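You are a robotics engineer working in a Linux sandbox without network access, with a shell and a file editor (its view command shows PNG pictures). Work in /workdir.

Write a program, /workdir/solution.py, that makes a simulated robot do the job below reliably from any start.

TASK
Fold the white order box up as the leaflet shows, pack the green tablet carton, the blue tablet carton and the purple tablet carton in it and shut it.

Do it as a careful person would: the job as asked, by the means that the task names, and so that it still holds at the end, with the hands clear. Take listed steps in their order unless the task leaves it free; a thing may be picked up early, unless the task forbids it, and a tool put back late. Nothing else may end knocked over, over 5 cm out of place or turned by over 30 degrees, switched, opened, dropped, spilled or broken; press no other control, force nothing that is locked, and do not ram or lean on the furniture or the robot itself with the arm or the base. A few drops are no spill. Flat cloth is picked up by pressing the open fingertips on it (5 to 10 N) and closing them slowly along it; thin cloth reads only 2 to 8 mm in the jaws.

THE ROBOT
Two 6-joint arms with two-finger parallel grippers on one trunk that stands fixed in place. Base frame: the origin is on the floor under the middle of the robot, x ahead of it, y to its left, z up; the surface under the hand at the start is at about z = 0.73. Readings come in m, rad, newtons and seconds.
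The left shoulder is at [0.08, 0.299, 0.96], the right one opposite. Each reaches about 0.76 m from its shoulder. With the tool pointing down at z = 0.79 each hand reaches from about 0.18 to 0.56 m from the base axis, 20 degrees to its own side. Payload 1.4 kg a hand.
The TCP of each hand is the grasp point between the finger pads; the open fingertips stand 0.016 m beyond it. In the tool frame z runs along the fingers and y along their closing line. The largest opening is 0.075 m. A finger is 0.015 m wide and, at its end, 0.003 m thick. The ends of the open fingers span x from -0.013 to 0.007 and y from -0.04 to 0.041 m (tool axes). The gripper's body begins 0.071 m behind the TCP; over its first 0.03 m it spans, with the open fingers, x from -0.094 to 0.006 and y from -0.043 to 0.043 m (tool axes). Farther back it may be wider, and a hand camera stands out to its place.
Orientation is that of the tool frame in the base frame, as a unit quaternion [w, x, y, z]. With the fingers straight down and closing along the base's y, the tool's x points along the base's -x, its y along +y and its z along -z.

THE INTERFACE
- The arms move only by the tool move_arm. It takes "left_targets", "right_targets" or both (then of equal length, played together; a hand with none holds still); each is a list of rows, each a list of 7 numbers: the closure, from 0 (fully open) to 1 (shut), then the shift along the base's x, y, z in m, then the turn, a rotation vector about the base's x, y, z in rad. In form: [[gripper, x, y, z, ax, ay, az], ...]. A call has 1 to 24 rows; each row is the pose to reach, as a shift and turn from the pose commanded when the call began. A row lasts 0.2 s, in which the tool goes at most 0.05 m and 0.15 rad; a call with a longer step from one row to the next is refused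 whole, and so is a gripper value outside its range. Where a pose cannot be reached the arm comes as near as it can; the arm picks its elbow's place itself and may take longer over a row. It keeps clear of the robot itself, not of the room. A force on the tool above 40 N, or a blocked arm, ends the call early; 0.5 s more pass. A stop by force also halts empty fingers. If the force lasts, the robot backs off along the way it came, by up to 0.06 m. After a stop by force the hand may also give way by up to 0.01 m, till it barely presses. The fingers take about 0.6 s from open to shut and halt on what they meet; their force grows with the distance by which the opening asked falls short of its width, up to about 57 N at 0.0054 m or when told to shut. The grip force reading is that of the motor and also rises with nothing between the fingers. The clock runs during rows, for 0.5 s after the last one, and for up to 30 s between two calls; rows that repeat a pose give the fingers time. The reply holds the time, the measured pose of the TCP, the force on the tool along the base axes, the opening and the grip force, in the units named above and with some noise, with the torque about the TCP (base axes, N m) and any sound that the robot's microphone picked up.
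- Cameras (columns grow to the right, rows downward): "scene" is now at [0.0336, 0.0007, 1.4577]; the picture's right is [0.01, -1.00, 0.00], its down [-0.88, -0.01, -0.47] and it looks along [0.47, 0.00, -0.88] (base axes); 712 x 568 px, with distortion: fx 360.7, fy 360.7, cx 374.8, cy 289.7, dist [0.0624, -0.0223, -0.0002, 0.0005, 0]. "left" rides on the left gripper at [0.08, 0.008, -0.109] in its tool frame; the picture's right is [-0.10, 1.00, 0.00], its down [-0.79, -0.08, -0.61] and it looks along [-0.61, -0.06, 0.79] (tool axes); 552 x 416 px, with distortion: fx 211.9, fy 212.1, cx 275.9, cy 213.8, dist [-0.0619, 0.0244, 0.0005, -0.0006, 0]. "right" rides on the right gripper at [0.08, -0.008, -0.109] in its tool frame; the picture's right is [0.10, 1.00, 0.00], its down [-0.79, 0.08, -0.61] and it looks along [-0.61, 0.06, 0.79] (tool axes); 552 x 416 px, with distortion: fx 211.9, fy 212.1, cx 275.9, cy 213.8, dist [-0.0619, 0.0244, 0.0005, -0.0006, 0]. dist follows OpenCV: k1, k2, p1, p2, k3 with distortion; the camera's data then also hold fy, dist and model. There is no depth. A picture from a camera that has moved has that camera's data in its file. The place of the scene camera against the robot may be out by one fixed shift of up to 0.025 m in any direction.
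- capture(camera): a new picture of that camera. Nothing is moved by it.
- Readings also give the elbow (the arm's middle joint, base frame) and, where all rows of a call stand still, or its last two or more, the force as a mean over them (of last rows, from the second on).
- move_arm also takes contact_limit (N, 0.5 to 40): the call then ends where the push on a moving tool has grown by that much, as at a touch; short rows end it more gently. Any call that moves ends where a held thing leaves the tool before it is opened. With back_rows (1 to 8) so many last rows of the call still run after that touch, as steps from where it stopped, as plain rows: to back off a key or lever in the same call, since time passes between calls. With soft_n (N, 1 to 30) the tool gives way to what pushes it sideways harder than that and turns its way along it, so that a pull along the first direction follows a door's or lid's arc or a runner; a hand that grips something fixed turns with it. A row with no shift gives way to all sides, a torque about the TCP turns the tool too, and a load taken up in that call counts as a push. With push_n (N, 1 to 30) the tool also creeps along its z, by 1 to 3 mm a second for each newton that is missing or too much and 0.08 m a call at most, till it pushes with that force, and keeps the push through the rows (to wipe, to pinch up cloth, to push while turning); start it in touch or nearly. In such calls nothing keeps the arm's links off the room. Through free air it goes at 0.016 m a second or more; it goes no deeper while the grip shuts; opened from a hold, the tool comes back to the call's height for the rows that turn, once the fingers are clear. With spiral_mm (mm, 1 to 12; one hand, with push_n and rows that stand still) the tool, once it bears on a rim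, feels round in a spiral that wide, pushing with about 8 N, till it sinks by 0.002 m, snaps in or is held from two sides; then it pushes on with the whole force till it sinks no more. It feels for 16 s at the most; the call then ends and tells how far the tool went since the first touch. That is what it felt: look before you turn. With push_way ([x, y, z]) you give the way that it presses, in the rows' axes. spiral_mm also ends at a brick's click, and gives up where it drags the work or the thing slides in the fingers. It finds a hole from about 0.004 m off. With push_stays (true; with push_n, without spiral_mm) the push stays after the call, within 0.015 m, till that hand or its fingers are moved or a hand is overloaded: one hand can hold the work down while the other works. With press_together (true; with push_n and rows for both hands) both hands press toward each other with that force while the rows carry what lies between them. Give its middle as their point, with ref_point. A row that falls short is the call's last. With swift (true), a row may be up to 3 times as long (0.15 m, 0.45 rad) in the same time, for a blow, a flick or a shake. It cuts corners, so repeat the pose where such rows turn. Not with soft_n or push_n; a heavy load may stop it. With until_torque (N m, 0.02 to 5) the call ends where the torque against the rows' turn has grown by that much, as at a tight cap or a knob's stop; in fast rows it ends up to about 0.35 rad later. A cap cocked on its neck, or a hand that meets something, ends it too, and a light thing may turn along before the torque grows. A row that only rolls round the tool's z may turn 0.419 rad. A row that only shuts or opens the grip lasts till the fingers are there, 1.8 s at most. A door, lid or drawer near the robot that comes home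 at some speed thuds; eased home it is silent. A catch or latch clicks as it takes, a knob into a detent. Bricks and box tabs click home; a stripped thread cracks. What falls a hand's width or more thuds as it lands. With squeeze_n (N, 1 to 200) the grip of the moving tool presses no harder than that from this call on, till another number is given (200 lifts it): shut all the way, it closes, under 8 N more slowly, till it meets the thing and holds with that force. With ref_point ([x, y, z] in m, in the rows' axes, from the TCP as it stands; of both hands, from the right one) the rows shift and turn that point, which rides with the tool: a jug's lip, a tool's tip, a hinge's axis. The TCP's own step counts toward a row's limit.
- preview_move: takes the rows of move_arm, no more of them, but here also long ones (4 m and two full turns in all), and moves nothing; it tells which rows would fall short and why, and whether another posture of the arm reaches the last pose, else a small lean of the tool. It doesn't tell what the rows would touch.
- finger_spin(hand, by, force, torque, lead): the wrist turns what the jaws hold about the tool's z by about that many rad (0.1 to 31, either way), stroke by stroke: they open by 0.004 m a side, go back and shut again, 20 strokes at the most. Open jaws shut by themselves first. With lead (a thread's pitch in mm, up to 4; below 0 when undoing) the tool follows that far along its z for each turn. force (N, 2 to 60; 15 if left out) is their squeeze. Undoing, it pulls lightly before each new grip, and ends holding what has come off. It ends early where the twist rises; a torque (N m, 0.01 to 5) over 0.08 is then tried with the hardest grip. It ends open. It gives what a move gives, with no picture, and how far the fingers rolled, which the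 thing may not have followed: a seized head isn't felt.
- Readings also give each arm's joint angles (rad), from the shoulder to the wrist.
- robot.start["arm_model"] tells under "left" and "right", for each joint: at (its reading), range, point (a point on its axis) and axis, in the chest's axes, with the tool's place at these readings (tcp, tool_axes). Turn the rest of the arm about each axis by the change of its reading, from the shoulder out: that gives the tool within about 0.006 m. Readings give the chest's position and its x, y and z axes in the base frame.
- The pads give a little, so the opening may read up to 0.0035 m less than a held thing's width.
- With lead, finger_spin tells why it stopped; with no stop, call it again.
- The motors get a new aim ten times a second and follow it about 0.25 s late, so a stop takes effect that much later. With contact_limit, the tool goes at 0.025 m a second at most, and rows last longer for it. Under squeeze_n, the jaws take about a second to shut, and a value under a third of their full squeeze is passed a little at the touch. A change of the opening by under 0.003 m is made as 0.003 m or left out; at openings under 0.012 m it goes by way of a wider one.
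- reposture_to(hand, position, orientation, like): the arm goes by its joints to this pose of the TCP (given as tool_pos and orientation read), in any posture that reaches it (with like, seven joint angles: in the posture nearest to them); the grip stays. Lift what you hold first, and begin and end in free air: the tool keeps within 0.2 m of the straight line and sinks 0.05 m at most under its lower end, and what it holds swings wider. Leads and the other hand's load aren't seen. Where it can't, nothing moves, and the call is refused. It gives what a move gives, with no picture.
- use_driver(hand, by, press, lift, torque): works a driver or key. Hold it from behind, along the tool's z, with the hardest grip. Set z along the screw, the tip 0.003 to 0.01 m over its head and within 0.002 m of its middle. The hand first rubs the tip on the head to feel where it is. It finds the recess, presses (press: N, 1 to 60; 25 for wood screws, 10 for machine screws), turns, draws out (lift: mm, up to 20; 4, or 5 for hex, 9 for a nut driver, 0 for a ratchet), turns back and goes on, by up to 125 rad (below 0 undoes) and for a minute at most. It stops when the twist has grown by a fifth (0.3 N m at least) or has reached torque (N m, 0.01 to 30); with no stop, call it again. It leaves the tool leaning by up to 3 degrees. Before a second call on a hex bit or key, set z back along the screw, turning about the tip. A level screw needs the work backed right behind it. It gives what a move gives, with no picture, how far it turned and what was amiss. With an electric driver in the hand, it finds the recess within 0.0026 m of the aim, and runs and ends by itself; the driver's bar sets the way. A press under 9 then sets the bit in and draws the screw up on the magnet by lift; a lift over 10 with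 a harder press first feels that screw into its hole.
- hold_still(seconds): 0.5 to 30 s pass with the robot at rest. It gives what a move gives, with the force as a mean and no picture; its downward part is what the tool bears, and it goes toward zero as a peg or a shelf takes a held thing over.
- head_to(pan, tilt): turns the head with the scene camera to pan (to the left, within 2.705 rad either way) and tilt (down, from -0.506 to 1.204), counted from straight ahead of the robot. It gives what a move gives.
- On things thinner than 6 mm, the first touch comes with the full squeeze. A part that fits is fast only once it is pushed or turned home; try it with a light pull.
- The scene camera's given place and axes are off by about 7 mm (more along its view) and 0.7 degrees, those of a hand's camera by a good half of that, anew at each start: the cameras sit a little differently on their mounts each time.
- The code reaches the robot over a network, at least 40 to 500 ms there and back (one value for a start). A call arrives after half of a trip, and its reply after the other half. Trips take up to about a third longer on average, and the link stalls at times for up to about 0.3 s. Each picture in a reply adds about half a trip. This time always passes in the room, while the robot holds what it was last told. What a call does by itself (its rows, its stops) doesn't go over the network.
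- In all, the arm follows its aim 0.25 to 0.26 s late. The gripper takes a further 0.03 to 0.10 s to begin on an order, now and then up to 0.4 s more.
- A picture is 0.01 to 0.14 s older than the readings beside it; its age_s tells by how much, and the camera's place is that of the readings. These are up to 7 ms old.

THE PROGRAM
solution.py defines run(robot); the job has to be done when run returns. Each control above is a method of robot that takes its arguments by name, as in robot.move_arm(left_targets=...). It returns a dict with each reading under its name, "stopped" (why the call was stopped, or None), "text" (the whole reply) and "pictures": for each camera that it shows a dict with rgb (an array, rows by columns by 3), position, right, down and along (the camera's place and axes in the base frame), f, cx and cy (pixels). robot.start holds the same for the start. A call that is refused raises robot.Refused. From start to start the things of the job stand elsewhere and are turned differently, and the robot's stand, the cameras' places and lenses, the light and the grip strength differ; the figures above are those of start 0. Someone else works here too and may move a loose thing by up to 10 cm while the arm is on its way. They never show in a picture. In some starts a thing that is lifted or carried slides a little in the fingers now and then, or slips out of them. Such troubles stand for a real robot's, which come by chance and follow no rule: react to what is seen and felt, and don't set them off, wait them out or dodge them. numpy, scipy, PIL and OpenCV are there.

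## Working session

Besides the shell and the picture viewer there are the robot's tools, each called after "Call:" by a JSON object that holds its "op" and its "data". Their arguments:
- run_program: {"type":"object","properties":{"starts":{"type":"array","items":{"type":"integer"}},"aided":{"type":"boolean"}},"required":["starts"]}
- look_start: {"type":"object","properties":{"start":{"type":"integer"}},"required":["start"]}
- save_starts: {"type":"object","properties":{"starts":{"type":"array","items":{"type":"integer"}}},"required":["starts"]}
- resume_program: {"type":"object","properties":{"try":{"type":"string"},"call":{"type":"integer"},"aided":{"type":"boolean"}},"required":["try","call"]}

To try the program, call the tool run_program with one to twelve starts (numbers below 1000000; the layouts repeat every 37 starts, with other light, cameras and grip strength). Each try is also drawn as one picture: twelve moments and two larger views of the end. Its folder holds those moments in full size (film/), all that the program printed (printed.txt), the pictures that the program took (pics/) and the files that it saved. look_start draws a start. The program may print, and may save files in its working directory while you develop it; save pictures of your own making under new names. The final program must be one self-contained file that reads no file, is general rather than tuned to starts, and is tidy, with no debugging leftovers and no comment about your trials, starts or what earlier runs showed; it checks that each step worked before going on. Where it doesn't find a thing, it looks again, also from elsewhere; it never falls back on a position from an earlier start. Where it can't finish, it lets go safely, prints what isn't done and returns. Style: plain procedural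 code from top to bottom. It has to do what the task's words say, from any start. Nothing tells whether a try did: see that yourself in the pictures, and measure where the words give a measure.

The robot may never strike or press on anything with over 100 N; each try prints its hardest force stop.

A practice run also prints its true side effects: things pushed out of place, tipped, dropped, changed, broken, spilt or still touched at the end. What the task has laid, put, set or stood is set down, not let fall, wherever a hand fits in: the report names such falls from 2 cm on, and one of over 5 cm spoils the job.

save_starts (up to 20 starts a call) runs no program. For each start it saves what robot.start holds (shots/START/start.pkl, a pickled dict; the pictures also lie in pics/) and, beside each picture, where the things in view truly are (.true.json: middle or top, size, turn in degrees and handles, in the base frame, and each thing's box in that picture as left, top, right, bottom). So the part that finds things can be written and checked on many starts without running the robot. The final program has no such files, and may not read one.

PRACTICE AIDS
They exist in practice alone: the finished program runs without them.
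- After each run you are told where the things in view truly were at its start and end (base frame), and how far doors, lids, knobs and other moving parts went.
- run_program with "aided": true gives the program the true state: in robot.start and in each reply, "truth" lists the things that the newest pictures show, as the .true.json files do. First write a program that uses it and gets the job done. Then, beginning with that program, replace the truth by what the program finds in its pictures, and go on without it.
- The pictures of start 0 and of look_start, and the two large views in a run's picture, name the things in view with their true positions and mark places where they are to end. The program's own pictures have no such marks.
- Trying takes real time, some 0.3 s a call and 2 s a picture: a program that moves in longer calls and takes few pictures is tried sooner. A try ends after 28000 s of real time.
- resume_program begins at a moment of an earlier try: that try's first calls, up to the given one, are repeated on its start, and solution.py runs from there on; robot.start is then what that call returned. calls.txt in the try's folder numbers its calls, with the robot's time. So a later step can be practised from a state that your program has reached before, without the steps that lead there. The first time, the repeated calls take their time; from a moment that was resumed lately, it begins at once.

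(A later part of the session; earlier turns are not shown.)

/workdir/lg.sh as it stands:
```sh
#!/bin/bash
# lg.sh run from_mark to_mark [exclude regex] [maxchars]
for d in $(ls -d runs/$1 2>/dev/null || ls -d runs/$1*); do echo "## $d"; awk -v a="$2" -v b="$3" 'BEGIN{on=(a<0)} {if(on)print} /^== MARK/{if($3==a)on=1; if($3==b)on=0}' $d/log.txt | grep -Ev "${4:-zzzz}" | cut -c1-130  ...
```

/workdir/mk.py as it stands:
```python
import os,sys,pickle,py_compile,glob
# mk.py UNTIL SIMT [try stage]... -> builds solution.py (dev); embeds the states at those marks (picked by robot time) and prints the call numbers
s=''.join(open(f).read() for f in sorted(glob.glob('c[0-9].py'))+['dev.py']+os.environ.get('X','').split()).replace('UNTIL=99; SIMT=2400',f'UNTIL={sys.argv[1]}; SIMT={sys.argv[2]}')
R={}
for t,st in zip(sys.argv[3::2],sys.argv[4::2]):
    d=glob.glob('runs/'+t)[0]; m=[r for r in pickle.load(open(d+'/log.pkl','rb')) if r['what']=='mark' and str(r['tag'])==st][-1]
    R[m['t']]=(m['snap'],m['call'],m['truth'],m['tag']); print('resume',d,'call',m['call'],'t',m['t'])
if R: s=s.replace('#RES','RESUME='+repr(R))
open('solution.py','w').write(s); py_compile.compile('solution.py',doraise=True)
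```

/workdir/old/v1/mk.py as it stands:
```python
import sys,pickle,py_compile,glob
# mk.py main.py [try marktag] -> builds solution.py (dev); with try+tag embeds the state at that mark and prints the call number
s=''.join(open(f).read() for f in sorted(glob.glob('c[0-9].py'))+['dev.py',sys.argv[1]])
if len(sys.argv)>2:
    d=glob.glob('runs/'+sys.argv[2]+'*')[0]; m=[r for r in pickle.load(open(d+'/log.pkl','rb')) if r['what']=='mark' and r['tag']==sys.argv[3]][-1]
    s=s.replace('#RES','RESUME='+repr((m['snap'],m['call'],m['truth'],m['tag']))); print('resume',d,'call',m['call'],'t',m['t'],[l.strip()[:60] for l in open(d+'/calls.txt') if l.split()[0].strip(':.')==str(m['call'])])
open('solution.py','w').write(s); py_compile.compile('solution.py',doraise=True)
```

```bash
cd /workdir; ./lg.sh 079_start112 -1 9 'look|way' 5000; grep -n "left the tool" -m2 runs/079_start112/calls.txt | cut -c1-200; tail -3 runs/079_start112/calls.txt | cut -c1-200
```

```text
## runs/079_start112
draw green left [0.28 0.29 89 ] 0.06 0.24 [0.11 0.39 -0.91] [-0.28 0.89 0.35]|carton green q88 [-2 6 0 0]|carton green q88 [-2 5 1 0]|carton green q84 [-2 7 0 0]|grip 38.6|carry at 66|lowered 3|carton green q79 [-2 -1 1 3]|carton blue q80 [-2 8 2 0]|grip 38.4|carry at 66|lowered 6|carton blue q65 [-1 0 0 3]|carton blue q71 [-1 -1 -1 3]|grip 38.6|DROP 0 0 35 [1 3 -57] 0 [0.75, 0.767]|carton blue q76 [-1 2 1 20]|grip 38.8|carry at 66|lowered -1|carton blue q77 [-1 -2 0 3]|PACKED 1040 [56 5 -91] 0 [0.733, 0.75]|carton blue q78 [-1 -2 0 3]|grip 38.6|DROP 30 0 60 [38 0 -33] 19 [0.733, 0.776]|carton blue q77 [-1 -1 0 29]|grip 40.5|carry at 66|lowered 4|carton blue q71 [-1 -2 1 3]|PACKED 1124 [55 1 -92] 0 [0.733, 0.75]|carton blue q73 [-1 -2 1 3]|grip 38.6|DROP 70 0 80 [65 -3 -8] 41 [0.733, 0.794]|carton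 blue q55 [-5 -16 34 47]|carton blue q44 False|carton blue q47 False|carton blue q54 [-6 -17 36 47]|carton blue q61 False|carton blue q52 [-4 -17 38 47]|carton blue q60 False|carton blue q52 [-4 -17 36 47]|carton blue q44 False|carton blue q53 [-5 -17 36 47]|Error keep_trying:1214 < drops:2152 < run:2131 Stuck(blue)|END 1526.8 Rs88 Ls88 Rfe90 Lfe90 Rbe84 Lbe88 fw89 wt81 iw98 Rw97 Lw97 fl60|
829 1525.5 s move_arm
830 1526.8 s hold_still
831 1527.0 s capture
```

```bash
cd /workdir; python3 mk.py 8 1900 && for s in 39 46 57; do timeout 250 python3 mock.py 058_start$s -1 2>&1 | tail -4; done
```

```text
058_start39 ok 0 warn 8 legs 389 calls 871 s cpu 13

058_start46 ok 0 warn 8 legs 348 calls 772 s cpu 12

058_start57 ok 0 warn 11 legs 425 calls 980 s cpu 15
```

Call:
{"op": "run_program", "data": {"starts": [136,137,138,139,140,141,142,143,144,145,146,147], "aided": true}}

```text
start 136: the program ran to its end; ended at 1357 s after 773 calls; force stops 1, the hardest at 40 N; side effects: none; picture: runs/080_start136/film.png
truly, at the start (base frame, m): white order box middle [0.345, 0.02, 0.731], turned -93.0 degrees; green tablet carton middle [0.277, 0.215, 0.738], turned 51.0 degrees; white order box inside top [0.346, 0.02, 0.733], turned -93.0 degrees; blue tablet carton middle [0.603, 0.251, 0.738], turned -107.0 degrees; purple tablet carton middle [0.367, -0.24, 0.738], turned 57.0 degrees; white order box right side middle [0.34, -0.087, 0.731], turned to 0.0 degrees (shut 90.0, open 0.0); white order box right front ear middle [0.261, -0.083, 0.731], turned to -0.0 degrees (shut 90.0, open 0.0); white order box right back ear middle [0.416, -0.09, 0.731], turned to 0.0 degrees (shut 90.0, open 0.0); white order box front wall middle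 [0.267, 0.023, 0.731], turned to -0.0 degrees (shut 90.0, open 0.0); white order box wall top middle [0.244, 0.025, 0.731], turned to -0.0 degrees (shut 90.0, open 0.0); white order box back wall middle [0.422, 0.016, 0.731], turned to -0.0 degrees (shut 90.0, open 0.0); white order box inner wall middle [0.22, 0.026, 0.731], turned to 0.0 degrees (shut 90.0, open 0.0); white order box left side middle [0.349, 0.127, 0.731], turned to 0.0 degrees (shut 90.0, open 0.0); white order box left back ear middle [0.426, 0.123, 0.731], turned to 0.0 degrees (shut 90.0, open 0.0); white order box right lid wing middle [0.492, -0.084, 0.731], turned to 0.0 degrees (shut 90.0, open 0.0); white order box lid middle [0.494, 0.013, 0.731], turned to -0.0 degrees (shut 90.0, open 0.0)
truly, at the end (base frame, m): white order box middle [0.366, 0.063, 0.731], turned -4.0 degrees; green tablet carton middle [0.366, 0.08, 0.741], turned 85.0 degrees; white order box inside top [0.367, 0.065, 0.733], turned -4.0 degrees; blue tablet carton middle [0.32, 0.082, 0.741], turned 87.0 degrees; grooved post middle [0.367, -0.52, 0.794], turned -91.0 degrees; grooved post middle [0.369, -0.464, 0.794], turned -94.0 degrees; grooved post middle [0.37, -0.408, 0.794], turned -92.0 degrees; peg board middle [0.369, -0.464, 0.744], turned -91.0 degrees; battery middle [0.503, -0.485, 0.755], turned -90.0 degrees
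truly, parts that move: white order box right side turns from 90 (shut) to 0 (open) degrees: 0 at the start, 0 to 143.8 on the way, 89.8 at the end; white order box right front ear turns from 90 (shut) to 0 (open) degrees: -0 at the start, -22.1 to 167.5 on the way, 89.5 at the end; white order box right back ear turns from 90 (shut) to 0 (open) degrees: 0 at the start, -22.1 to 170 on the way, 89.3 at the end; white order box front wall turns from 90 (shut) to 0 (open) degrees: -0 at the start, -0.3 to 90.6 on the way, 89.3 at the end; white order box wall top turns from 90 (shut) to 0 (open) degrees: -0 at the start, -0 to 98 on the way, 89.8 at the end; white order box back wall turns from 90 (shut) to 0 (open) degrees: -0 at the start, -0.3 to 90.6 on the way, 87 at the end; white order box inner wall turns from 90 (shut) to 0 (open) degrees: 0 at the start, -3 to 109.8 on the way, 89.2 at the end; white order box left side turns from 90 (shut) to 0 (open) degrees: 0 at the start, 0 to 144 on the way, 90.9 at the end

start 137: the program ran to its end; ended at 1241 s after 721 calls; force stops 0; side effects: none; picture: runs/080_start137/film.png
truly, at the start (base frame, m): white order box middle [0.466, -0.005, 0.731], turned -114.0 degrees; green tablet carton middle [0.611, 0.194, 0.738], turned 111.0 degrees; white order box inside top [0.467, -0.005, 0.733], turned -114.0 degrees; blue tablet carton middle [0.519, 0.156, 0.738], turned -160.0 degrees; purple tablet carton middle [0.545, -0.26, 0.738], turned -92.0 degrees; white order box right side middle [0.423, -0.103, 0.731], turned to 0.0 degrees (shut 90.0, open 0.0); white order box right front ear middle [0.351, -0.071, 0.731], turned to -0.0 degrees (shut 90.0, open 0.0); white order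 box right back ear middle [0.493, -0.133, 0.731], turned to 0.0 degrees (shut 90.0, open 0.0); white order box front wall middle [0.395, 0.026, 0.731], turned to -0.0 degrees (shut 90.0, open 0.0); white order box wall top middle [0.373, 0.036, 0.731], turned to -0.0 degrees (shut 90.0, open 0.0); white order box right lid wing middle [0.566, -0.154, 0.731], turned to 0.0 degrees (shut 90.0, open 0.0); white order box inner wall middle [0.351, 0.045, 0.731], turned to 0.0 degrees (shut 90.0, open 0.0); white order box back wall middle [0.536, -0.035, 0.731], turned to -0.0 degrees (shut 90.0, open 0.0); grooved post middle [0.493, -0.424, 0.794], turned -90.0 degrees; white order box lid middle [0.602, -0.064, 0.731], turned to -0.0 degrees (shut 90.0, open 0.0); grooved post middle [0.493, -0.48, 0.794], turned -90.0 degrees
truly, at the end (base frame, m): white order box middle [0.379, 0.092, 0.731], turned 0.0 degrees; green tablet carton middle [0.378, 0.1, 0.741], turned 90.0 degrees; white order box inside top [0.379, 0.094, 0.733], turned 0.0 degrees; blue tablet carton middle [0.422, 0.099, 0.741], turned 89.0 degrees; purple tablet carton middle [0.332, 0.1, 0.741], turned 91.0 degrees; grooved post middle [0.493, -0.48, 0.794], turned -90.0 degrees; grooved post middle [0.493, -0.536, 0.794], turned -90.0 degrees; grooved post middle [0.493, -0.424, 0.794], turned -90.0 degrees; peg board middle [0.493, -0.48, 0.744], turned -90.0 degrees
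truly, parts that move: white order box right side turns from 90 (shut) to 0 (open) degrees: 0 at the start, 0 to 140.3 on the way, 89.7 at the end; white order box right front ear turns from 90 (shut) to 0 (open) degrees: -0 at the start, -12.7 to 172 on the way, 89.5 at the end; white order box right back ear turns from 90 (shut) to 0 (open) degrees: 0 at the start, -12.6 to 172 on the way, 93.8 at the end; white order box front wall turns from 90 (shut) to 0 (open) degrees: -0 at the start, -0.2 to 91 on the way, 89.3 at the end; white order box wall top turns from 90 (shut) to 0 (open) degrees: -0 at the start, -0 to 98.8 on the way, 92.7 at the end; white order box right lid wing turns from 90 (shut) to 0 (open) degrees: 0 at the start, 0 to 168.3 on the way, 93.3 at the end; white order box inner wall turns from 90 (shut) to 0 (open) degrees: 0 at the start, -3.4 to 110.4 on the way, 87.3 at the end; white order box back wall turns from 90 (shut) to 0 (open) degrees: -0 at the start, -0.3 to 90.8 on the way, 87 at the end

start 138: the program ran to its end; ended at 1310 s after 801 calls; force stops 0; side effects: none; picture: runs/080_start138/film.png
truly, at the start (base frame, m): white order box middle [0.487, -0.029, 0.731], turned -143.0 degrees; green tablet carton middle [0.365, 0.276, 0.738], turned 53.0 degrees; white order box inside top [0.488, -0.03, 0.733], turned -143.0 degrees; blue tablet carton middle [0.5, 0.249, 0.738], turned 116.0 degrees; purple tablet carton middle [0.399, -0.289, 0.738], turned 19.0 degrees; white order box inner wall middle [0.412, 0.071, 0.731], turned to 0.0 degrees (shut 90.0, open 0.0); white order box right front ear middle [0.354, -0.03, 0.731], turned to -0.0 degrees (shut 90.0, open 0.0); white order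 box right side middle [0.402, -0.093, 0.731], turned to 0.0 degrees (shut 90.0, open 0.0); white order box wall top middle [0.426, 0.052, 0.731], turned to -0.0 degrees (shut 90.0, open 0.0); white order box front wall middle [0.44, 0.033, 0.731], turned to -0.0 degrees (shut 90.0, open 0.0); white order box right back ear middle [0.448, -0.154, 0.731], turned to 0.0 degrees (shut 90.0, open 0.0); white order box left front ear middle [0.525, 0.099, 0.731], turned to -0.0 degrees (shut 90.0, open 0.0); white order box right lid wing middle [0.501, -0.208, 0.731], turned to 0.0 degrees (shut 90.0, open 0.0); white order box back wall middle [0.534, -0.09, 0.731], turned to -0.0 degrees (shut 90.0, open 0.0); white order box left side middle [0.572, 0.036, 0.731], turned to 0.0 degrees (shut 90.0, open 0.0); white order box lid middle [0.577, -0.148, 0.731], turned to -0.0 degrees (shut 90.0, open 0.0)
truly, at the end (base frame, m): white order box middle [0.375, 0.072, 0.731], turned -5.0 degrees; green tablet carton middle [0.38, 0.073, 0.741], turned -94.0 degrees; white order box inside top [0.375, 0.073, 0.733], turned -5.0 degrees; blue tablet carton middle [0.427, 0.065, 0.741], turned 84.0 degrees; purple tablet carton middle [0.328, 0.081, 0.741], turned 85.0 degrees; grooved post middle [0.493, -0.486, 0.794], turned -90.0 degrees; grooved post middle [0.493, -0.43, 0.794], turned -90.0 degrees; grooved post middle [0.493, -0.374, 0.794], turned -90.0 degrees
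truly, parts that move: white order box inner wall turns from 90 (shut) to 0 (open) degrees: 0 at the start, -2.2 to 109.4 on the way, 86.9 at the end; white order box right front ear turns from 90 (shut) to 0 (open) degrees: -0 at the start, -22.3 to 167.6 on the way, 89.5 at the end; white order box right side turns from 90 (shut) to 0 (open) degrees: 0 at the start, 0 to 143.9 on the way, 89.8 at the end; white order box wall top turns from 90 (shut) to 0 (open) degrees: -0 at the start, -0 to 99.5 on the way, 93.2 at the end; white order box front wall turns from 90 (shut) to 0 (open) degrees: -0 at the start, -0.5 to 91 on the way, 89.3 at the end; white order box right back ear turns from 90 (shut) to 0 (open) degrees: 0 at the start, -22.3 to 172 on the way, 88.1 at the end; white order box left front ear turns from 90 (shut) to 0 (open) degrees: -0 at the start, -22.6 to 171.8 on the way, 89.5 at the end; white order box right lid wing turns from 90 (shut) to 0 (open) degrees: 0 at the start, 0 to 171 on the way, 95.4 at the end

start 139: the program ran to its end; ended at 1238 s after 775 calls; force stops 0; side effects: none; picture: runs/080_start139/film.png
truly, at the start (base frame, m): white order box middle [0.333, 0.003, 0.731], turned -106.0 degrees; green tablet carton middle [0.289, 0.258, 0.738], turned -4.0 degrees; white order box inside top [0.335, 0.003, 0.733], turned -106.0 degrees; blue tablet carton middle [0.597, 0.121, 0.738], turned -67.0 degrees; purple tablet carton middle [0.495, -0.277, 0.738], turned 40.0 degrees; white order box left front ear middle [0.288, 0.128, 0.731], turned to -0.0 degrees (shut 90.0, open 0.0); white order box left side middle [0.363, 0.106, 0.731], turned to 0.0 degrees (shut 90.0, open 0.0); white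 order box right side middle [0.303, -0.099, 0.731], turned to 0.0 degrees (shut 90.0, open 0.0); white order box right back ear middle [0.376, -0.121, 0.731], turned to 0.0 degrees (shut 90.0, open 0.0); white order box front wall middle [0.259, 0.025, 0.731], turned to -0.0 degrees (shut 90.0, open 0.0); white order box wall top middle [0.236, 0.032, 0.731], turned to -0.0 degrees (shut 90.0, open 0.0); white order box inner wall middle [0.214, 0.039, 0.731], turned to -0.0 degrees (shut 90.0, open 0.0); white order box right front ear middle [0.227, -0.077, 0.731], turned to -0.0 degrees (shut 90.0, open 0.0); white order box left back ear middle [0.437, 0.084, 0.731], turned to 0.0 degrees (shut 90.0, open 0.0); white order box right lid wing middle [0.451, -0.132, 0.731], turned to 0.0 degrees (shut 90.0, open 0.0); white order box back wall middle [0.407, -0.019, 0.731], turned to -0.0 degrees (shut 90.0, open 0.0)
truly, at the end (base frame, m): white order box middle [0.404, 0.098, 0.731], turned 14.0 degrees; green tablet carton middle [0.403, 0.101, 0.741], turned -78.0 degrees; white order box inside top [0.403, 0.1, 0.733], turned 14.0 degrees; blue tablet carton middle [0.45, 0.116, 0.741], turned -77.0 degrees; purple tablet carton middle [0.351, 0.09, 0.741], turned -77.0 degrees; grooved post middle [0.393, -0.486, 0.794], turned -90.0 degrees; grooved post middle [0.393, -0.43, 0.794], turned -90.0 degrees; grooved post middle [0.393, -0.374, 0.794], turned -90.0 degrees; peg board middle [0.393, -0.43, 0.744], turned -90.0 degrees; battery middle [0.503, -0.485, 0.755], turned -90.0 degrees
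truly, parts that move: white order box left front ear turns from 90 (shut) to 0 (open) degrees: -0 at the start, -6.9 to 165.8 on the way, 89.5 at the end; white order box left side turns from 90 (shut) to 0 (open) degrees: 0 at the start, 0 to 137.6 on the way, 89.8 at the end; white order box right side turns from 90 (shut) to 0 (open) degrees: 0 at the start, 0 to 141.7 on the way, 89.8 at the end; white order box right back ear turns from 90 (shut) to 0 (open) degrees: 0 at the start, -16.2 to 172 on the way, 90.2 at the end; white order box front wall turns from 90 (shut) to 0 (open) degrees: -0 at the start, -0.3 to 91.1 on the way, 89.3 at the end; white order box wall top turns from 90 (shut) to 0 (open) degrees: -0 at the start, -0 to 101.8 on the way, 93.5 at the end; white order box inner wall turns from 90 (shut) to 0 (open) degrees: -0 at the start, -3.7 to 110.5 on the way, 86.3 at the end; white order box right front ear turns from 90 (shut) to 0 (open) degrees: -0 at the start, -16.2 to 172 on the way, 89.5 at the end

start 140: the program ran to its end; ended at 1376 s after 758 calls; force stops 0; side effects: none; picture: runs/080_start140/film.png
truly, at the start (base frame, m): white order box middle [0.473, -0.013, 0.731], turned -76.0 degrees; green tablet carton middle [0.594, 0.187, 0.738], turned 3.0 degrees; white order box inside top [0.475, -0.013, 0.733], turned -76.0 degrees; blue tablet carton middle [0.317, 0.159, 0.738], turned -148.0 degrees; purple tablet carton middle [0.375, -0.238, 0.738], turned -117.0 degrees; white order box left front ear middle [0.37, 0.071, 0.731], turned to -0.0 degrees (shut 90.0, open 0.0); white order box inner wall middle [0.352, -0.044, 0.731], turned to 0.0 degrees (shut 90.0, open 0.0); white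 order box left side middle [0.447, 0.091, 0.731], turned to 0.0 degrees (shut 90.0, open 0.0); white order box wall top middle [0.375, -0.038, 0.731], turned to 0.0 degrees (shut 90.0, open 0.0); white order box right front ear middle [0.423, -0.136, 0.731], turned to -0.0 degrees (shut 90.0, open 0.0); white order box front wall middle [0.398, -0.032, 0.731], turned to -0.0 degrees (shut 90.0, open 0.0); white order box left back ear middle [0.521, 0.109, 0.731], turned to 0.0 degrees (shut 90.0, open 0.0); white order box right side middle [0.499, -0.117, 0.731], turned to 0.0 degrees (shut 90.0, open 0.0); white order box back wall middle [0.548, 0.006, 0.731], turned to 0.0 degrees (shut 90.0, open 0.0); white order box left lid wing middle [0.596, 0.118, 0.731], turned to 0.0 degrees (shut 90.0, open 0.0); white order box right back ear middle [0.574, -0.098, 0.731], turned to 0.0 degrees (shut 90.0, open 0.0)
truly, at the end (base frame, m): white order box middle [0.413, -0.114, 0.731], turned -6.0 degrees; green tablet carton middle [0.414, -0.094, 0.741], turned -98.0 degrees; white order box inside top [0.413, -0.112, 0.733], turned -6.0 degrees; blue tablet carton middle [0.464, -0.101, 0.741], turned -101.0 degrees; purple tablet carton middle [0.364, -0.091, 0.741], turned -94.0 degrees; grooved post middle [0.443, -0.53, 0.794], turned -90.0 degrees; grooved post middle [0.443, -0.474, 0.794], turned -90.0 degrees; grooved post middle [0.443, -0.586, 0.794], turned -90.0 degrees; peg board middle [0.443, -0.53, 0.744], turned -90.0 degrees
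truly, parts that move: white order box left front ear turns from 90 (shut) to 0 (open) degrees: -0 at the start, -27.9 to 170.4 on the way, 89.5 at the end; white order box inner wall turns from 90 (shut) to 0 (open) degrees: 0 at the start, -2.8 to 110.3 on the way, 98.5 at the end; white order box left side turns from 90 (shut) to 0 (open) degrees: 0 at the start, 0 to 146.3 on the way, 88.4 at the end; white order box wall top turns from 90 (shut) to 0 (open) degrees: 0 at the start, 0 to 99.2 on the way, 80.4 at the end; white order box right front ear turns from 90 (shut) to 0 (open) degrees: -0 at the start, -11.8 to 172 on the way, 89.5 at the end; white order box front wall turns from 90 (shut) to 0 (open) degrees: -0 at the start, -0.2 to 90.7 on the way, 89.3 at the end; white order box left back ear turns from 90 (shut) to 0 (open) degrees: 0 at the start, -27.9 to 172 on the way, 88.6 at the end; white order box right side turns from 90 (shut) to 0 (open) degrees: 0 at the start, 0 to 139.9 on the way, 89.2 at the end

start 141: the program ran to its end; ended at 1431 s after 736 calls; force stops 0; side effects: none; picture: runs/080_start141/film.png
truly, at the start (base frame, m): white order box middle [0.401, 0.018, 0.731], turned -57.0 degrees; green tablet carton middle [0.299, 0.197, 0.738], turned 34.0 degrees; white order box inside top [0.402, 0.019, 0.733], turned -57.0 degrees; blue tablet carton middle [0.505, 0.242, 0.738], turned 2.0 degrees; purple tablet carton middle [0.294, -0.316, 0.738], turned 157.0 degrees; white order box inner wall middle [0.296, -0.05, 0.731], turned to 0.0 degrees (shut 90.0, open 0.0); white order box wall top middle [0.316, -0.038, 0.731], turned to -0.0 degrees (shut 90.0, open 0.0); white order box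 front wall middle [0.336, -0.025, 0.731], turned to -0.0 degrees (shut 90.0, open 0.0); white order box right front ear middle [0.393, -0.115, 0.731], turned to -0.0 degrees (shut 90.0, open 0.0); white order box right side middle [0.459, -0.072, 0.731], turned to 0.0 degrees (shut 90.0, open 0.0); white order box left front ear middle [0.276, 0.064, 0.731], turned to -0.0 degrees (shut 90.0, open 0.0); white order box left side middle [0.342, 0.107, 0.731], turned to 0.0 degrees (shut 90.0, open 0.0); white order box left back ear middle [0.407, 0.149, 0.731], turned to 0.0 degrees (shut 90.0, open 0.0); white order box back wall middle [0.465, 0.06, 0.731], turned to -0.0 degrees (shut 90.0, open 0.0); white order box right back ear middle [0.523, -0.03, 0.731], turned to 0.0 degrees (shut 90.0, open 0.0); white order box left lid wing middle [0.475, 0.181, 0.731], turned to 0.0 degrees (shut 90.0, open 0.0)
truly, at the end (base frame, m): white order box middle [0.359, 0.037, 0.731], turned -2.0 degrees; green tablet carton middle [0.358, 0.046, 0.741], turned -91.0 degrees; white order box inside top [0.359, 0.038, 0.733], turned -2.0 degrees; blue tablet carton middle [0.307, 0.044, 0.741], turned 89.0 degrees; purple tablet carton middle [0.41, 0.038, 0.741], turned -91.0 degrees; grooved post middle [0.393, -0.53, 0.794], turned -90.0 degrees; grooved post middle [0.393, -0.474, 0.794], turned -90.0 degrees; grooved post middle [0.393, -0.586, 0.794], turned -90.0 degrees; peg board middle [0.393, -0.53, 0.744], turned -90.0 degrees
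truly, parts that move: white order box inner wall turns from 90 (shut) to 0 (open) degrees: 0 at the start, -3 to 109.4 on the way, 88.4 at the end; white order box wall top turns from 90 (shut) to 0 (open) degrees: -0 at the start, -0 to 101.1 on the way, 91.5 at the end; white order box front wall turns from 90 (shut) to 0 (open) degrees: -0 at the start, -0.3 to 89.9 on the way, 89.3 at the end; white order box right front ear turns from 90 (shut) to 0 (open) degrees: -0 at the start, -26.4 to 170.1 on the way, 89.5 at the end; white order box right side turns from 90 (shut) to 0 (open) degrees: 0 at the start, 0 to 145.4 on the way, 89.8 at the end; white order box left front ear turns from 90 (shut) to 0 (open) degrees: -0 at the start, -25.6 to 170.6 on the way, 89.5 at the end; white order box left side turns from 90 (shut) to 0 (open) degrees: 0 at the start, 0 to 145.1 on the way, 89.6 at the end; white order box left back ear turns from 90 (shut) to 0 (open) degrees: 0 at the start, -25.6 to 171.7 on the way, 91.7 at the end

start 142: the program ran to its end; ended at 1395 s after 742 calls; force stops 0; side effects: none; picture: runs/080_start142/film.png
truly, at the start (base frame, m): white order box middle [0.286, -0.076, 0.731], turned -86.0 degrees; green tablet carton middle [0.363, 0.108, 0.738], turned -167.0 degrees; white order box inside top [0.287, -0.076, 0.733], turned -86.0 degrees; blue tablet carton middle [0.498, 0.176, 0.738], turned 75.0 degrees; purple tablet carton middle [0.35, -0.297, 0.738], turned 155.0 degrees; white order box left back ear middle [0.354, 0.036, 0.731], turned to 0.0 degrees (shut 90.0, open 0.0); white order box left side middle [0.278, 0.031, 0.731], turned to 0.0 degrees (shut 90.0, open 0.0); white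 order box left front ear middle [0.199, 0.024, 0.731], turned to -0.0 degrees (shut 90.0, open 0.0); white order box left lid wing middle [0.43, 0.032, 0.731], turned to 0.0 degrees (shut 90.0, open 0.0); white order box right side middle [0.294, -0.183, 0.731], turned to 0.0 degrees (shut 90.0, open 0.0); white order box right front ear middle [0.215, -0.189, 0.731], turned to -0.0 degrees (shut 90.0, open 0.0); white order box right back ear middle [0.37, -0.177, 0.731], turned to 0.0 degrees (shut 90.0, open 0.0); white order box front wall middle [0.209, -0.082, 0.731], turned to -0.0 degrees (shut 90.0, open 0.0); white order box back wall middle [0.363, -0.07, 0.731], turned to -0.0 degrees (shut 90.0, open 0.0); white order box wall top middle [0.185, -0.084, 0.731], turned to -0.0 degrees (shut 90.0, open 0.0); white order box inner wall middle [0.161, -0.086, 0.731], turned to -0.0 degrees (shut 90.0, open 0.0)
truly, at the end (base frame, m): white order box middle [0.351, -0.054, 0.731], turned -179.0 degrees; green tablet carton middle [0.353, -0.063, 0.741], turned -89.0 degrees; white order box inside top [0.351, -0.055, 0.733], turned -179.0 degrees; blue tablet carton middle [0.303, -0.056, 0.741], turned -90.0 degrees; purple tablet carton middle [0.402, -0.05, 0.741], turned 89.0 degrees; grooved post middle [0.343, -0.53, 0.794], turned -90.0 degrees; grooved post middle [0.343, -0.474, 0.794], turned -90.0 degrees; grooved post middle [0.343, -0.586, 0.794], turned -90.0 degrees; peg board middle [0.343, -0.53, 0.744], turned -90.0 degrees; battery middle [0.453, -0.523, 0.755], turned -90.0 degrees; battery middle [0.453, -0.585, 0.755], turned -90.0 degrees
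truly, parts that move: white order box left back ear turns from 90 (shut) to 0 (open) degrees: 0 at the start, -23.7 to 172 on the way, 90.6 at the end; white order box left side turns from 90 (shut) to 0 (open) degrees: 0 at the start, 0 to 144.4 on the way, 89.8 at the end; white order box left front ear turns from 90 (shut) to 0 (open) degrees: -0 at the start, -23.8 to 172 on the way, 89.5 at the end; white order box left lid wing turns from 90 (shut) to 0 (open) degrees: 0 at the start, 0 to 168.1 on the way, 93.9 at the end; white order box right side turns from 90 (shut) to 0 (open) degrees: 0 at the start, 0 to 142 on the way, 90.3 at the end; white order box right front ear turns from 90 (shut) to 0 (open) degrees: -0 at the start, -17.2 to 165.6 on the way, 89.5 at the end; white order box right back ear turns from 90 (shut) to 0 (open) degrees: 0 at the start, -17.2 to 171 on the way, 89.3 at the end; white order box front wall turns from 90 (shut) to 0 (open) degrees: -0 at the start, -0.3 to 90.6 on the way, 89.3 at the end

start 143: the program ran to its end; ended at 1902 s after 1062 calls; force stops 0; side effects: order box roll is still touched; picture: runs/080_start143/film.png
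truly, at the start (base frame, m): white order box middle [0.482, -0.013, 0.731], turned -72.0 degrees; green tablet carton middle [0.512, 0.233, 0.738], turned 117.0 degrees; white order box inside top [0.484, -0.012, 0.733], turned -72.0 degrees; blue tablet carton middle [0.651, 0.279, 0.738], turned 102.0 degrees; purple tablet carton middle [0.538, -0.234, 0.738], turned -69.0 degrees; white order box inner wall middle [0.364, -0.052, 0.731], turned to 0.0 degrees (shut 90.0, open 0.0); white order box wall top middle [0.386, -0.044, 0.731], turned to -0.0 degrees (shut 90.0, open 0.0); white order box right front ear middle [0.441, -0.139, 0.731], turned to -0.0 degrees (shut 90.0, open 0.0); white order box front wall middle [0.409, -0.037, 0.731], turned to -0.0 degrees (shut 90.0, open 0.0); white order box left front ear middle [0.374, 0.064, 0.731], turned to -0.0 degrees (shut 90.0, open 0.0); white order box right side middle [0.516, -0.115, 0.731], turned to 0.0 degrees (shut 90.0, open 0.0); grooved post middle [0.493, -0.374, 0.794], turned -90.0 degrees; white order box left side middle [0.449, 0.089, 0.731], turned to 0.0 degrees (shut 90.0, open 0.0); white order box right back ear middle [0.589, -0.09, 0.731], turned to 0.0 degrees (shut 90.0, open 0.0); white order box back wall middle [0.556, 0.011, 0.731], turned to -0.0 degrees (shut 90.0, open 0.0); grooved post middle [0.493, -0.43, 0.794], turned -90.0 degrees
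truly, at the end (base frame, m): white order box middle [0.377, 0.072, 0.731], turned -2.0 degrees; green tablet carton middle [0.381, 0.075, 0.741], turned 87.0 degrees; white order box inside top [0.377, 0.073, 0.733], turned -2.0 degrees; blue tablet carton middle [0.44, 0.069, 0.741], turned -93.0 degrees; purple tablet carton middle [0.339, 0.085, 0.741], turned -89.0 degrees; white order box wall top middle [0.376, 0.018, 0.772], turned to 95.0 degrees (shut 90.0, open 0.0); white order box front wall middle [0.376, 0.015, 0.752], turned to 89.7 degrees (shut 90.0, open 0.0); white order box inner wall middle [0.376, 0.022, 0.752], turned to 84.3 degrees (shut 90.0, open 0.0); white order box left front ear middle [0.315, 0.02, 0.752], turned to 89.6 degrees (shut 90.0, open 0.0); white order box lid flap middle [0.379, 0.119, 0.866], turned to 76.0 degrees (shut 90.0, open 0.0); white order box left side middle [0.291, 0.074, 0.752], turned to 89.8 degrees (shut 90.0, open 0.0); white order box lid middle [0.38, 0.144, 0.815], turned to 48.4 degrees (shut 90.0, open 0.0); white order box right side middle [0.464, 0.069, 0.752], turned to 91.1 degrees (shut 90.0, open 0.0); white order box left back ear middle [0.316, 0.128, 0.752], turned to 87.2 degrees (shut 90.0, open 0.0); white order box back wall middle [0.379, 0.141, 0.748], turned to 51.9 degrees (shut 90.0, open 0.0); white order box left lid wing middle [0.297, 0.132, 0.814], turned to 89.1 degrees (shut 90.0, open 0.0)
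truly, parts that move: white order box inner wall turns from 90 (shut) to 0 (open) degrees: 0 at the start, -1.8 to 111.5 on the way, 84.3 at the end; white order box wall top turns from 90 (shut) to 0 (open) degrees: -0 at the start, -0 to 98.2 on the way, 95 at the end; white order box right front ear turns from 90 (shut) to 0 (open) degrees: -0 at the start, -27.2 to 172 on the way, 89.5 at the end; white order box front wall turns from 90 (shut) to 0 (open) degrees: -0 at the start, -0.3 to 90.7 on the way, 89.7 at the end; white order box left front ear turns from 90 (shut) to 0 (open) degrees: -0 at the start, -21.7 to 170.4 on the way, 89.6 at the end; white order box right side turns from 90 (shut) to 0 (open) degrees: 0 at the start, 0 to 145.7 on the way, 91.1 at the end; white order box left side turns from 90 (shut) to 0 (open) degrees: 0 at the start, 0 to 143.6 on the way, 89.8 at the end; white order box right back ear turns from 90 (shut) to 0 (open) degrees: 0 at the start, -27.2 to 172 on the way, 89 at the end

start 144: the program ran to its end; ended at 1150 s after 713 calls; force stops 0; side effects: none; picture: runs/080_start144/film.png
truly, at the start (base frame, m): white order box middle [0.409, 0.129, 0.731], turned -149.0 degrees; green tablet carton middle [0.282, 0.284, 0.738], turned -149.0 degrees; white order box inside top [0.41, 0.127, 0.733], turned -149.0 degrees; blue tablet carton middle [0.479, 0.305, 0.738], turned -9.0 degrees; purple tablet carton middle [0.432, -0.164, 0.738], turned -58.0 degrees; white order box inner wall middle [0.345, 0.235, 0.731], turned to 0.0 degrees (shut 90.0, open 0.0); white order box wall top middle [0.357, 0.215, 0.731], turned to -0.0 degrees (shut 90.0, open 0.0); white order box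 front wall middle [0.369, 0.195, 0.731], turned to -0.0 degrees (shut 90.0, open 0.0); white order box right side middle [0.318, 0.073, 0.731], turned to 0.0 degrees (shut 90.0, open 0.0); white order box right back ear middle [0.358, 0.008, 0.731], turned to 0.0 degrees (shut 90.0, open 0.0); white order box right front ear middle [0.277, 0.14, 0.731], turned to -0.0 degrees (shut 90.0, open 0.0); white order box right lid wing middle [0.405, -0.051, 0.731], turned to 0.0 degrees (shut 90.0, open 0.0); white order box left front ear middle [0.46, 0.251, 0.731], turned to -0.0 degrees (shut 90.0, open 0.0); white order box back wall middle [0.449, 0.062, 0.731], turned to -0.0 degrees (shut 90.0, open 0.0); white order box left side middle [0.501, 0.184, 0.731], turned to 0.0 degrees (shut 90.0, open 0.0); white order box lid middle [0.487, 0.001, 0.731], turned to -0.0 degrees (shut 90.0, open 0.0)
truly, at the end (base frame, m): white order box middle [0.359, 0.055, 0.731], turned 6.0 degrees; green tablet carton middle [0.358, 0.064, 0.741], turned -84.0 degrees; white order box inside top [0.359, 0.056, 0.733], turned 6.0 degrees; blue tablet carton middle [0.41, 0.062, 0.741], turned 97.0 degrees; purple tablet carton middle [0.309, 0.059, 0.741], turned 97.0 degrees; grooved post middle [0.393, -0.486, 0.794], turned -90.0 degrees; grooved post middle [0.393, -0.43, 0.794], turned -90.0 degrees; grooved post middle [0.393, -0.374, 0.794], turned -90.0 degrees; peg board middle [0.393, -0.43, 0.744], turned -90.0 degrees; battery middle [0.503, -0.485, 0.755], turned -90.0 degrees; battery middle [0.503, -0.423, 0.755], turned -90.0 degrees
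truly, parts that move: white order box inner wall turns from 90 (shut) to 0 (open) degrees: 0 at the start, -2 to 110.6 on the way, 88.8 at the end; white order box wall top turns from 90 (shut) to 0 (open) degrees: -0 at the start, -0 to 102.3 on the way, 91.1 at the end; white order box front wall turns from 90 (shut) to 0 (open) degrees: -0 at the start, -0.1 to 90.3 on the way, 89.3 at the end; white order box right side turns from 90 (shut) to 0 (open) degrees: 0 at the start, -0.1 to 147.8 on the way, 89.8 at the end; white order box right back ear turns from 90 (shut) to 0 (open) degrees: 0 at the start, -33.6 to 172 on the way, 87.9 at the end; white order box right front ear turns from 90 (shut) to 0 (open) degrees: -0 at the start, -33.7 to 172 on the way, 89.5 at the end; white order box right lid wing turns from 90 (shut) to 0 (open) degrees: 0 at the start, 0 to 170 on the way, 94.8 at the end; white order box left front ear turns from 90 (shut) to 0 (open) degrees: -0 at the start, -18.6 to 169.1 on the way, 89.5 at the end

start 145: the program ran to its end; ended at 1497 s after 793 calls; force stops 0; side effects: none; picture: runs/080_start145/film.png
truly, at the start (base frame, m): white order box middle [0.423, -0.096, 0.731], turned -119.0 degrees; green tablet carton middle [0.587, 0.169, 0.738], turned -47.0 degrees; white order box inside top [0.425, -0.097, 0.733], turned -119.0 degrees; blue tablet carton middle [0.454, 0.157, 0.738], turned -174.0 degrees; purple tablet carton middle [0.428, -0.33, 0.738], turned -70.0 degrees; white order box left front ear middle [0.406, 0.035, 0.731], turned to -0.0 degrees (shut 90.0, open 0.0); white order box right front ear middle [0.302, -0.152, 0.731], turned to -0.0 degrees (shut 90.0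, open 0.0); white order box left side middle [0.475, -0.003, 0.731], turned to 0.0 degrees (shut 90.0, open 0.0); white order box right side middle [0.371, -0.19, 0.731], turned to 0.0 degrees (shut 90.0, open 0.0); white order box inner wall middle [0.314, -0.036, 0.731], turned to 0.0 degrees (shut 90.0, open 0.0); white order box wall top middle [0.334, -0.048, 0.731], turned to -0.0 degrees (shut 90.0, open 0.0); white order box front wall middle [0.355, -0.059, 0.731], turned to -0.0 degrees (shut 90.0, open 0.0); white order box right back ear middle [0.439, -0.227, 0.731], turned to 0.0 degrees (shut 90.0, open 0.0); white order box back wall middle [0.491, -0.134, 0.731], turned to -0.0 degrees (shut 90.0, open 0.0); white order box left back ear middle [0.542, -0.04, 0.731], turned to 0.0 degrees (shut 90.0, open 0.0); white order box right lid wing middle [0.509, -0.254, 0.731], turned to 0.0 degrees (shut 90.0, open 0.0)
truly, at the end (base frame, m): white order box middle [0.384, 0.07, 0.731], turned 2.0 degrees; green tablet carton middle [0.385, 0.073, 0.741], turned -88.0 degrees; white order box inside top [0.384, 0.071, 0.733], turned 2.0 degrees; blue tablet carton middle [0.436, 0.08, 0.741], turned -88.0 degrees; purple tablet carton middle [0.331, 0.072, 0.741], turned -89.0 degrees; grooved post middle [0.443, -0.53, 0.794], turned -90.0 degrees; grooved post middle [0.443, -0.474, 0.794], turned -90.0 degrees; grooved post middle [0.443, -0.586, 0.794], turned -90.0 degrees; peg board middle [0.443, -0.53, 0.744], turned -90.0 degrees
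truly, parts that move: white order box left front ear turns from 90 (shut) to 0 (open) degrees: -0 at the start, -22.3 to 172 on the way, 89.5 at the end; white order box right front ear turns from 90 (shut) to 0 (open) degrees: -0 at the start, -21.7 to 168.3 on the way, 89.5 at the end; white order box left side turns from 90 (shut) to 0 (open) degrees: 0 at the start, 0 to 143.2 on the way, 89.8 at the end; white order box right side turns from 90 (shut) to 0 (open) degrees: 0 at the start, 0 to 143.7 on the way, 90.4 at the end; white order box inner wall turns from 90 (shut) to 0 (open) degrees: 0 at the start, -1.8 to 109.8 on the way, 96 at the end; white order box wall top turns from 90 (shut) to 0 (open) degrees: -0 at the start, -0 to 99.5 on the way, 83.1 at the end; white order box front wall turns from 90 (shut) to 0 (open) degrees: -0 at the start, -0.3 to 90 on the way, 89.3 at the end; white order box right back ear turns from 90 (shut) to 0 (open) degrees: 0 at the start, -21.7 to 171.3 on the way, 88.2 at the end

start 146: the program ran to its end; ended at 1362 s after 858 calls; force stops 0; side effects: none; picture: runs/080_start146/film.png
truly, at the start (base frame, m): white order box middle [0.411, -0.022, 0.731], turned -125.0 degrees; green tablet carton middle [0.511, 0.238, 0.738], turned -92.0 degrees; white order box inside top [0.412, -0.023, 0.733], turned -125.0 degrees; blue tablet carton middle [0.604, 0.255, 0.738], turned 15.0 degrees; purple tablet carton middle [0.362, -0.245, 0.738], turned 145.0 degrees; white order box left front ear middle [0.407, 0.111, 0.731], turned to -0.0 degrees (shut 90.0, open 0.0); white order box right side middle [0.35, -0.11, 0.731], turned to 0.0 degrees (shut 90.0, open 0.0); white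 order box right front ear middle [0.285, -0.065, 0.731], turned to -0.0 degrees (shut 90.0, open 0.0); white order box right back ear middle [0.413, -0.153, 0.731], turned to 0.0 degrees (shut 90.0, open 0.0); white order box front wall middle [0.347, 0.022, 0.731], turned to -0.0 degrees (shut 90.0, open 0.0); white order box inner wall middle [0.308, 0.049, 0.731], turned to 0.0 degrees (shut 90.0, open 0.0); white order box left side middle [0.472, 0.066, 0.731], turned to 0.0 degrees (shut 90.0, open 0.0); white order box wall top middle [0.328, 0.035, 0.731], turned to -0.0 degrees (shut 90.0, open 0.0); white order box back wall middle [0.475, -0.066, 0.731], turned to -0.0 degrees (shut 90.0, open 0.0); white order box right lid wing middle [0.481, -0.188, 0.731], turned to 0.0 degrees (shut 90.0, open 0.0); white order box lid middle [0.534, -0.107, 0.731], turned to -0.0 degrees (shut 90.0, open 0.0)
truly, at the end (base frame, m): white order box middle [0.352, 0.051, 0.731], turned 2.0 degrees; green tablet carton middle [0.351, 0.057, 0.741], turned 93.0 degrees; white order box inside top [0.352, 0.053, 0.733], turned 2.0 degrees; blue tablet carton middle [0.299, 0.054, 0.741], turned 93.0 degrees; purple tablet carton middle [0.404, 0.058, 0.741], turned -89.0 degrees; grooved post middle [0.443, -0.486, 0.794], turned -90.0 degrees; grooved post middle [0.443, -0.43, 0.794], turned -90.0 degrees; grooved post middle [0.443, -0.374, 0.794], turned -90.0 degrees; peg board middle [0.443, -0.43, 0.744], turned -90.0 degrees
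truly, parts that move: white order box left front ear turns from 90 (shut) to 0 (open) degrees: -0 at the start, -19.7 to 172 on the way, 89.5 at the end; white order box right side turns from 90 (shut) to 0 (open) degrees: 0 at the start, 0 to 146.3 on the way, 89.3 at the end; white order box right front ear turns from 90 (shut) to 0 (open) degrees: -0 at the start, -27.9 to 172 on the way, 89.5 at the end; white order box right back ear turns from 90 (shut) to 0 (open) degrees: 0 at the start, -27.9 to 171.7 on the way, 86.8 at the end; white order box front wall turns from 90 (shut) to 0 (open) degrees: -0 at the start, -0.3 to 90 on the way, 89.3 at the end; white order box inner wall turns from 90 (shut) to 0 (open) degrees: 0 at the start, -2.2 to 110.2 on the way, 88.4 at the end; white order box left side turns from 90 (shut) to 0 (open) degrees: 0 at the start, 0 to 142.9 on the way, 89.3 at the end; white order box wall top turns from 90 (shut) to 0 (open) degrees: -0 at the start, -0 to 98.2 on the way, 90.6 at the end

start 147: the program ran to its end; ended at 1217 s after 748 calls; force stops 0; side effects: none; picture: runs/080_start147/film.png
truly, at the start (base frame, m): white order box middle [0.498, 0.104, 0.731], turned -63.0 degrees; green tablet carton middle [0.382, 0.317, 0.738], turned -136.0 degrees; white order box inside top [0.499, 0.105, 0.733], turned -63.0 degrees; blue tablet carton middle [0.531, 0.329, 0.738], turned 123.0 degrees; purple tablet carton middle [0.499, -0.14, 0.738], turned 154.0 degrees; white order box left front ear middle [0.379, 0.163, 0.731], turned to -0.0 degrees (shut 90.0, open 0.0); white order box inner wall middle [0.387, 0.047, 0.731], turned to 0.0 degrees (shut 90.0, open 0.0); white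 order box wall top middle [0.408, 0.058, 0.731], turned to -0.0 degrees (shut 90.0, open 0.0); white order box left side middle [0.449, 0.2, 0.731], turned to 0.0 degrees (shut 90.0, open 0.0); white order box front wall middle [0.429, 0.069, 0.731], turned to -0.0 degrees (shut 90.0, open 0.0); white order box right front ear middle [0.477, -0.027, 0.731], turned to -0.0 degrees (shut 90.0, open 0.0); white order box left back ear middle [0.517, 0.235, 0.731], turned to 0.0 degrees (shut 90.0, open 0.0); white order box right side middle [0.547, 0.009, 0.731], turned to 0.0 degrees (shut 90.0, open 0.0); grooved post middle [0.493, -0.324, 0.794], turned -90.0 degrees; white order box back wall middle [0.566, 0.14, 0.731], turned to -0.0 degrees (shut 90.0, open 0.0); white order box left lid wing middle [0.588, 0.26, 0.731], turned to 0.0 degrees (shut 90.0, open 0.0)
truly, at the end (base frame, m): white order box middle [0.394, 0.09, 0.731], turned 0.0 degrees; green tablet carton middle [0.397, 0.098, 0.741], turned 90.0 degrees; white order box inside top [0.394, 0.091, 0.733], turned 0.0 degrees; blue tablet carton middle [0.445, 0.093, 0.741], turned -91.0 degrees; purple tablet carton middle [0.348, 0.092, 0.741], turned -90.0 degrees; grooved post middle [0.493, -0.436, 0.794], turned -90.0 degrees; grooved post middle [0.493, -0.38, 0.794], turned -90.0 degrees; grooved post middle [0.493, -0.324, 0.794], turned -90.0 degrees
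truly, parts that move: white order box left front ear turns from 90 (shut) to 0 (open) degrees: -0 at the start, -24.2 to 170 on the way, 89.5 at the end; white order box inner wall turns from 90 (shut) to 0 (open) degrees: 0 at the start, -2.2 to 110.5 on the way, 86.5 at the end; white order box wall top turns from 90 (shut) to 0 (open) degrees: -0 at the start, -0 to 98.5 on the way, 93.7 at the end; white order box left side turns from 90 (shut) to 0 (open) degrees: 0 at the start, 0 to 145.4 on the way, 89.8 at the end; white order box front wall turns from 90 (shut) to 0 (open) degrees: -0 at the start, -0.2 to 90.8 on the way, 89.3 at the end; white order box right front ear turns from 90 (shut) to 0 (open) degrees: -0 at the start, -21.6 to 172 on the way, 89.5 at the end; white order box left back ear turns from 90 (shut) to 0 (open) degrees: 0 at the start, -24.2 to 172 on the way, 89.3 at the end; white order box right side turns from 90 (shut) to 0 (open) degrees: 0 at the start, 0 to 143.6 on the way, 89.8 at the end
```

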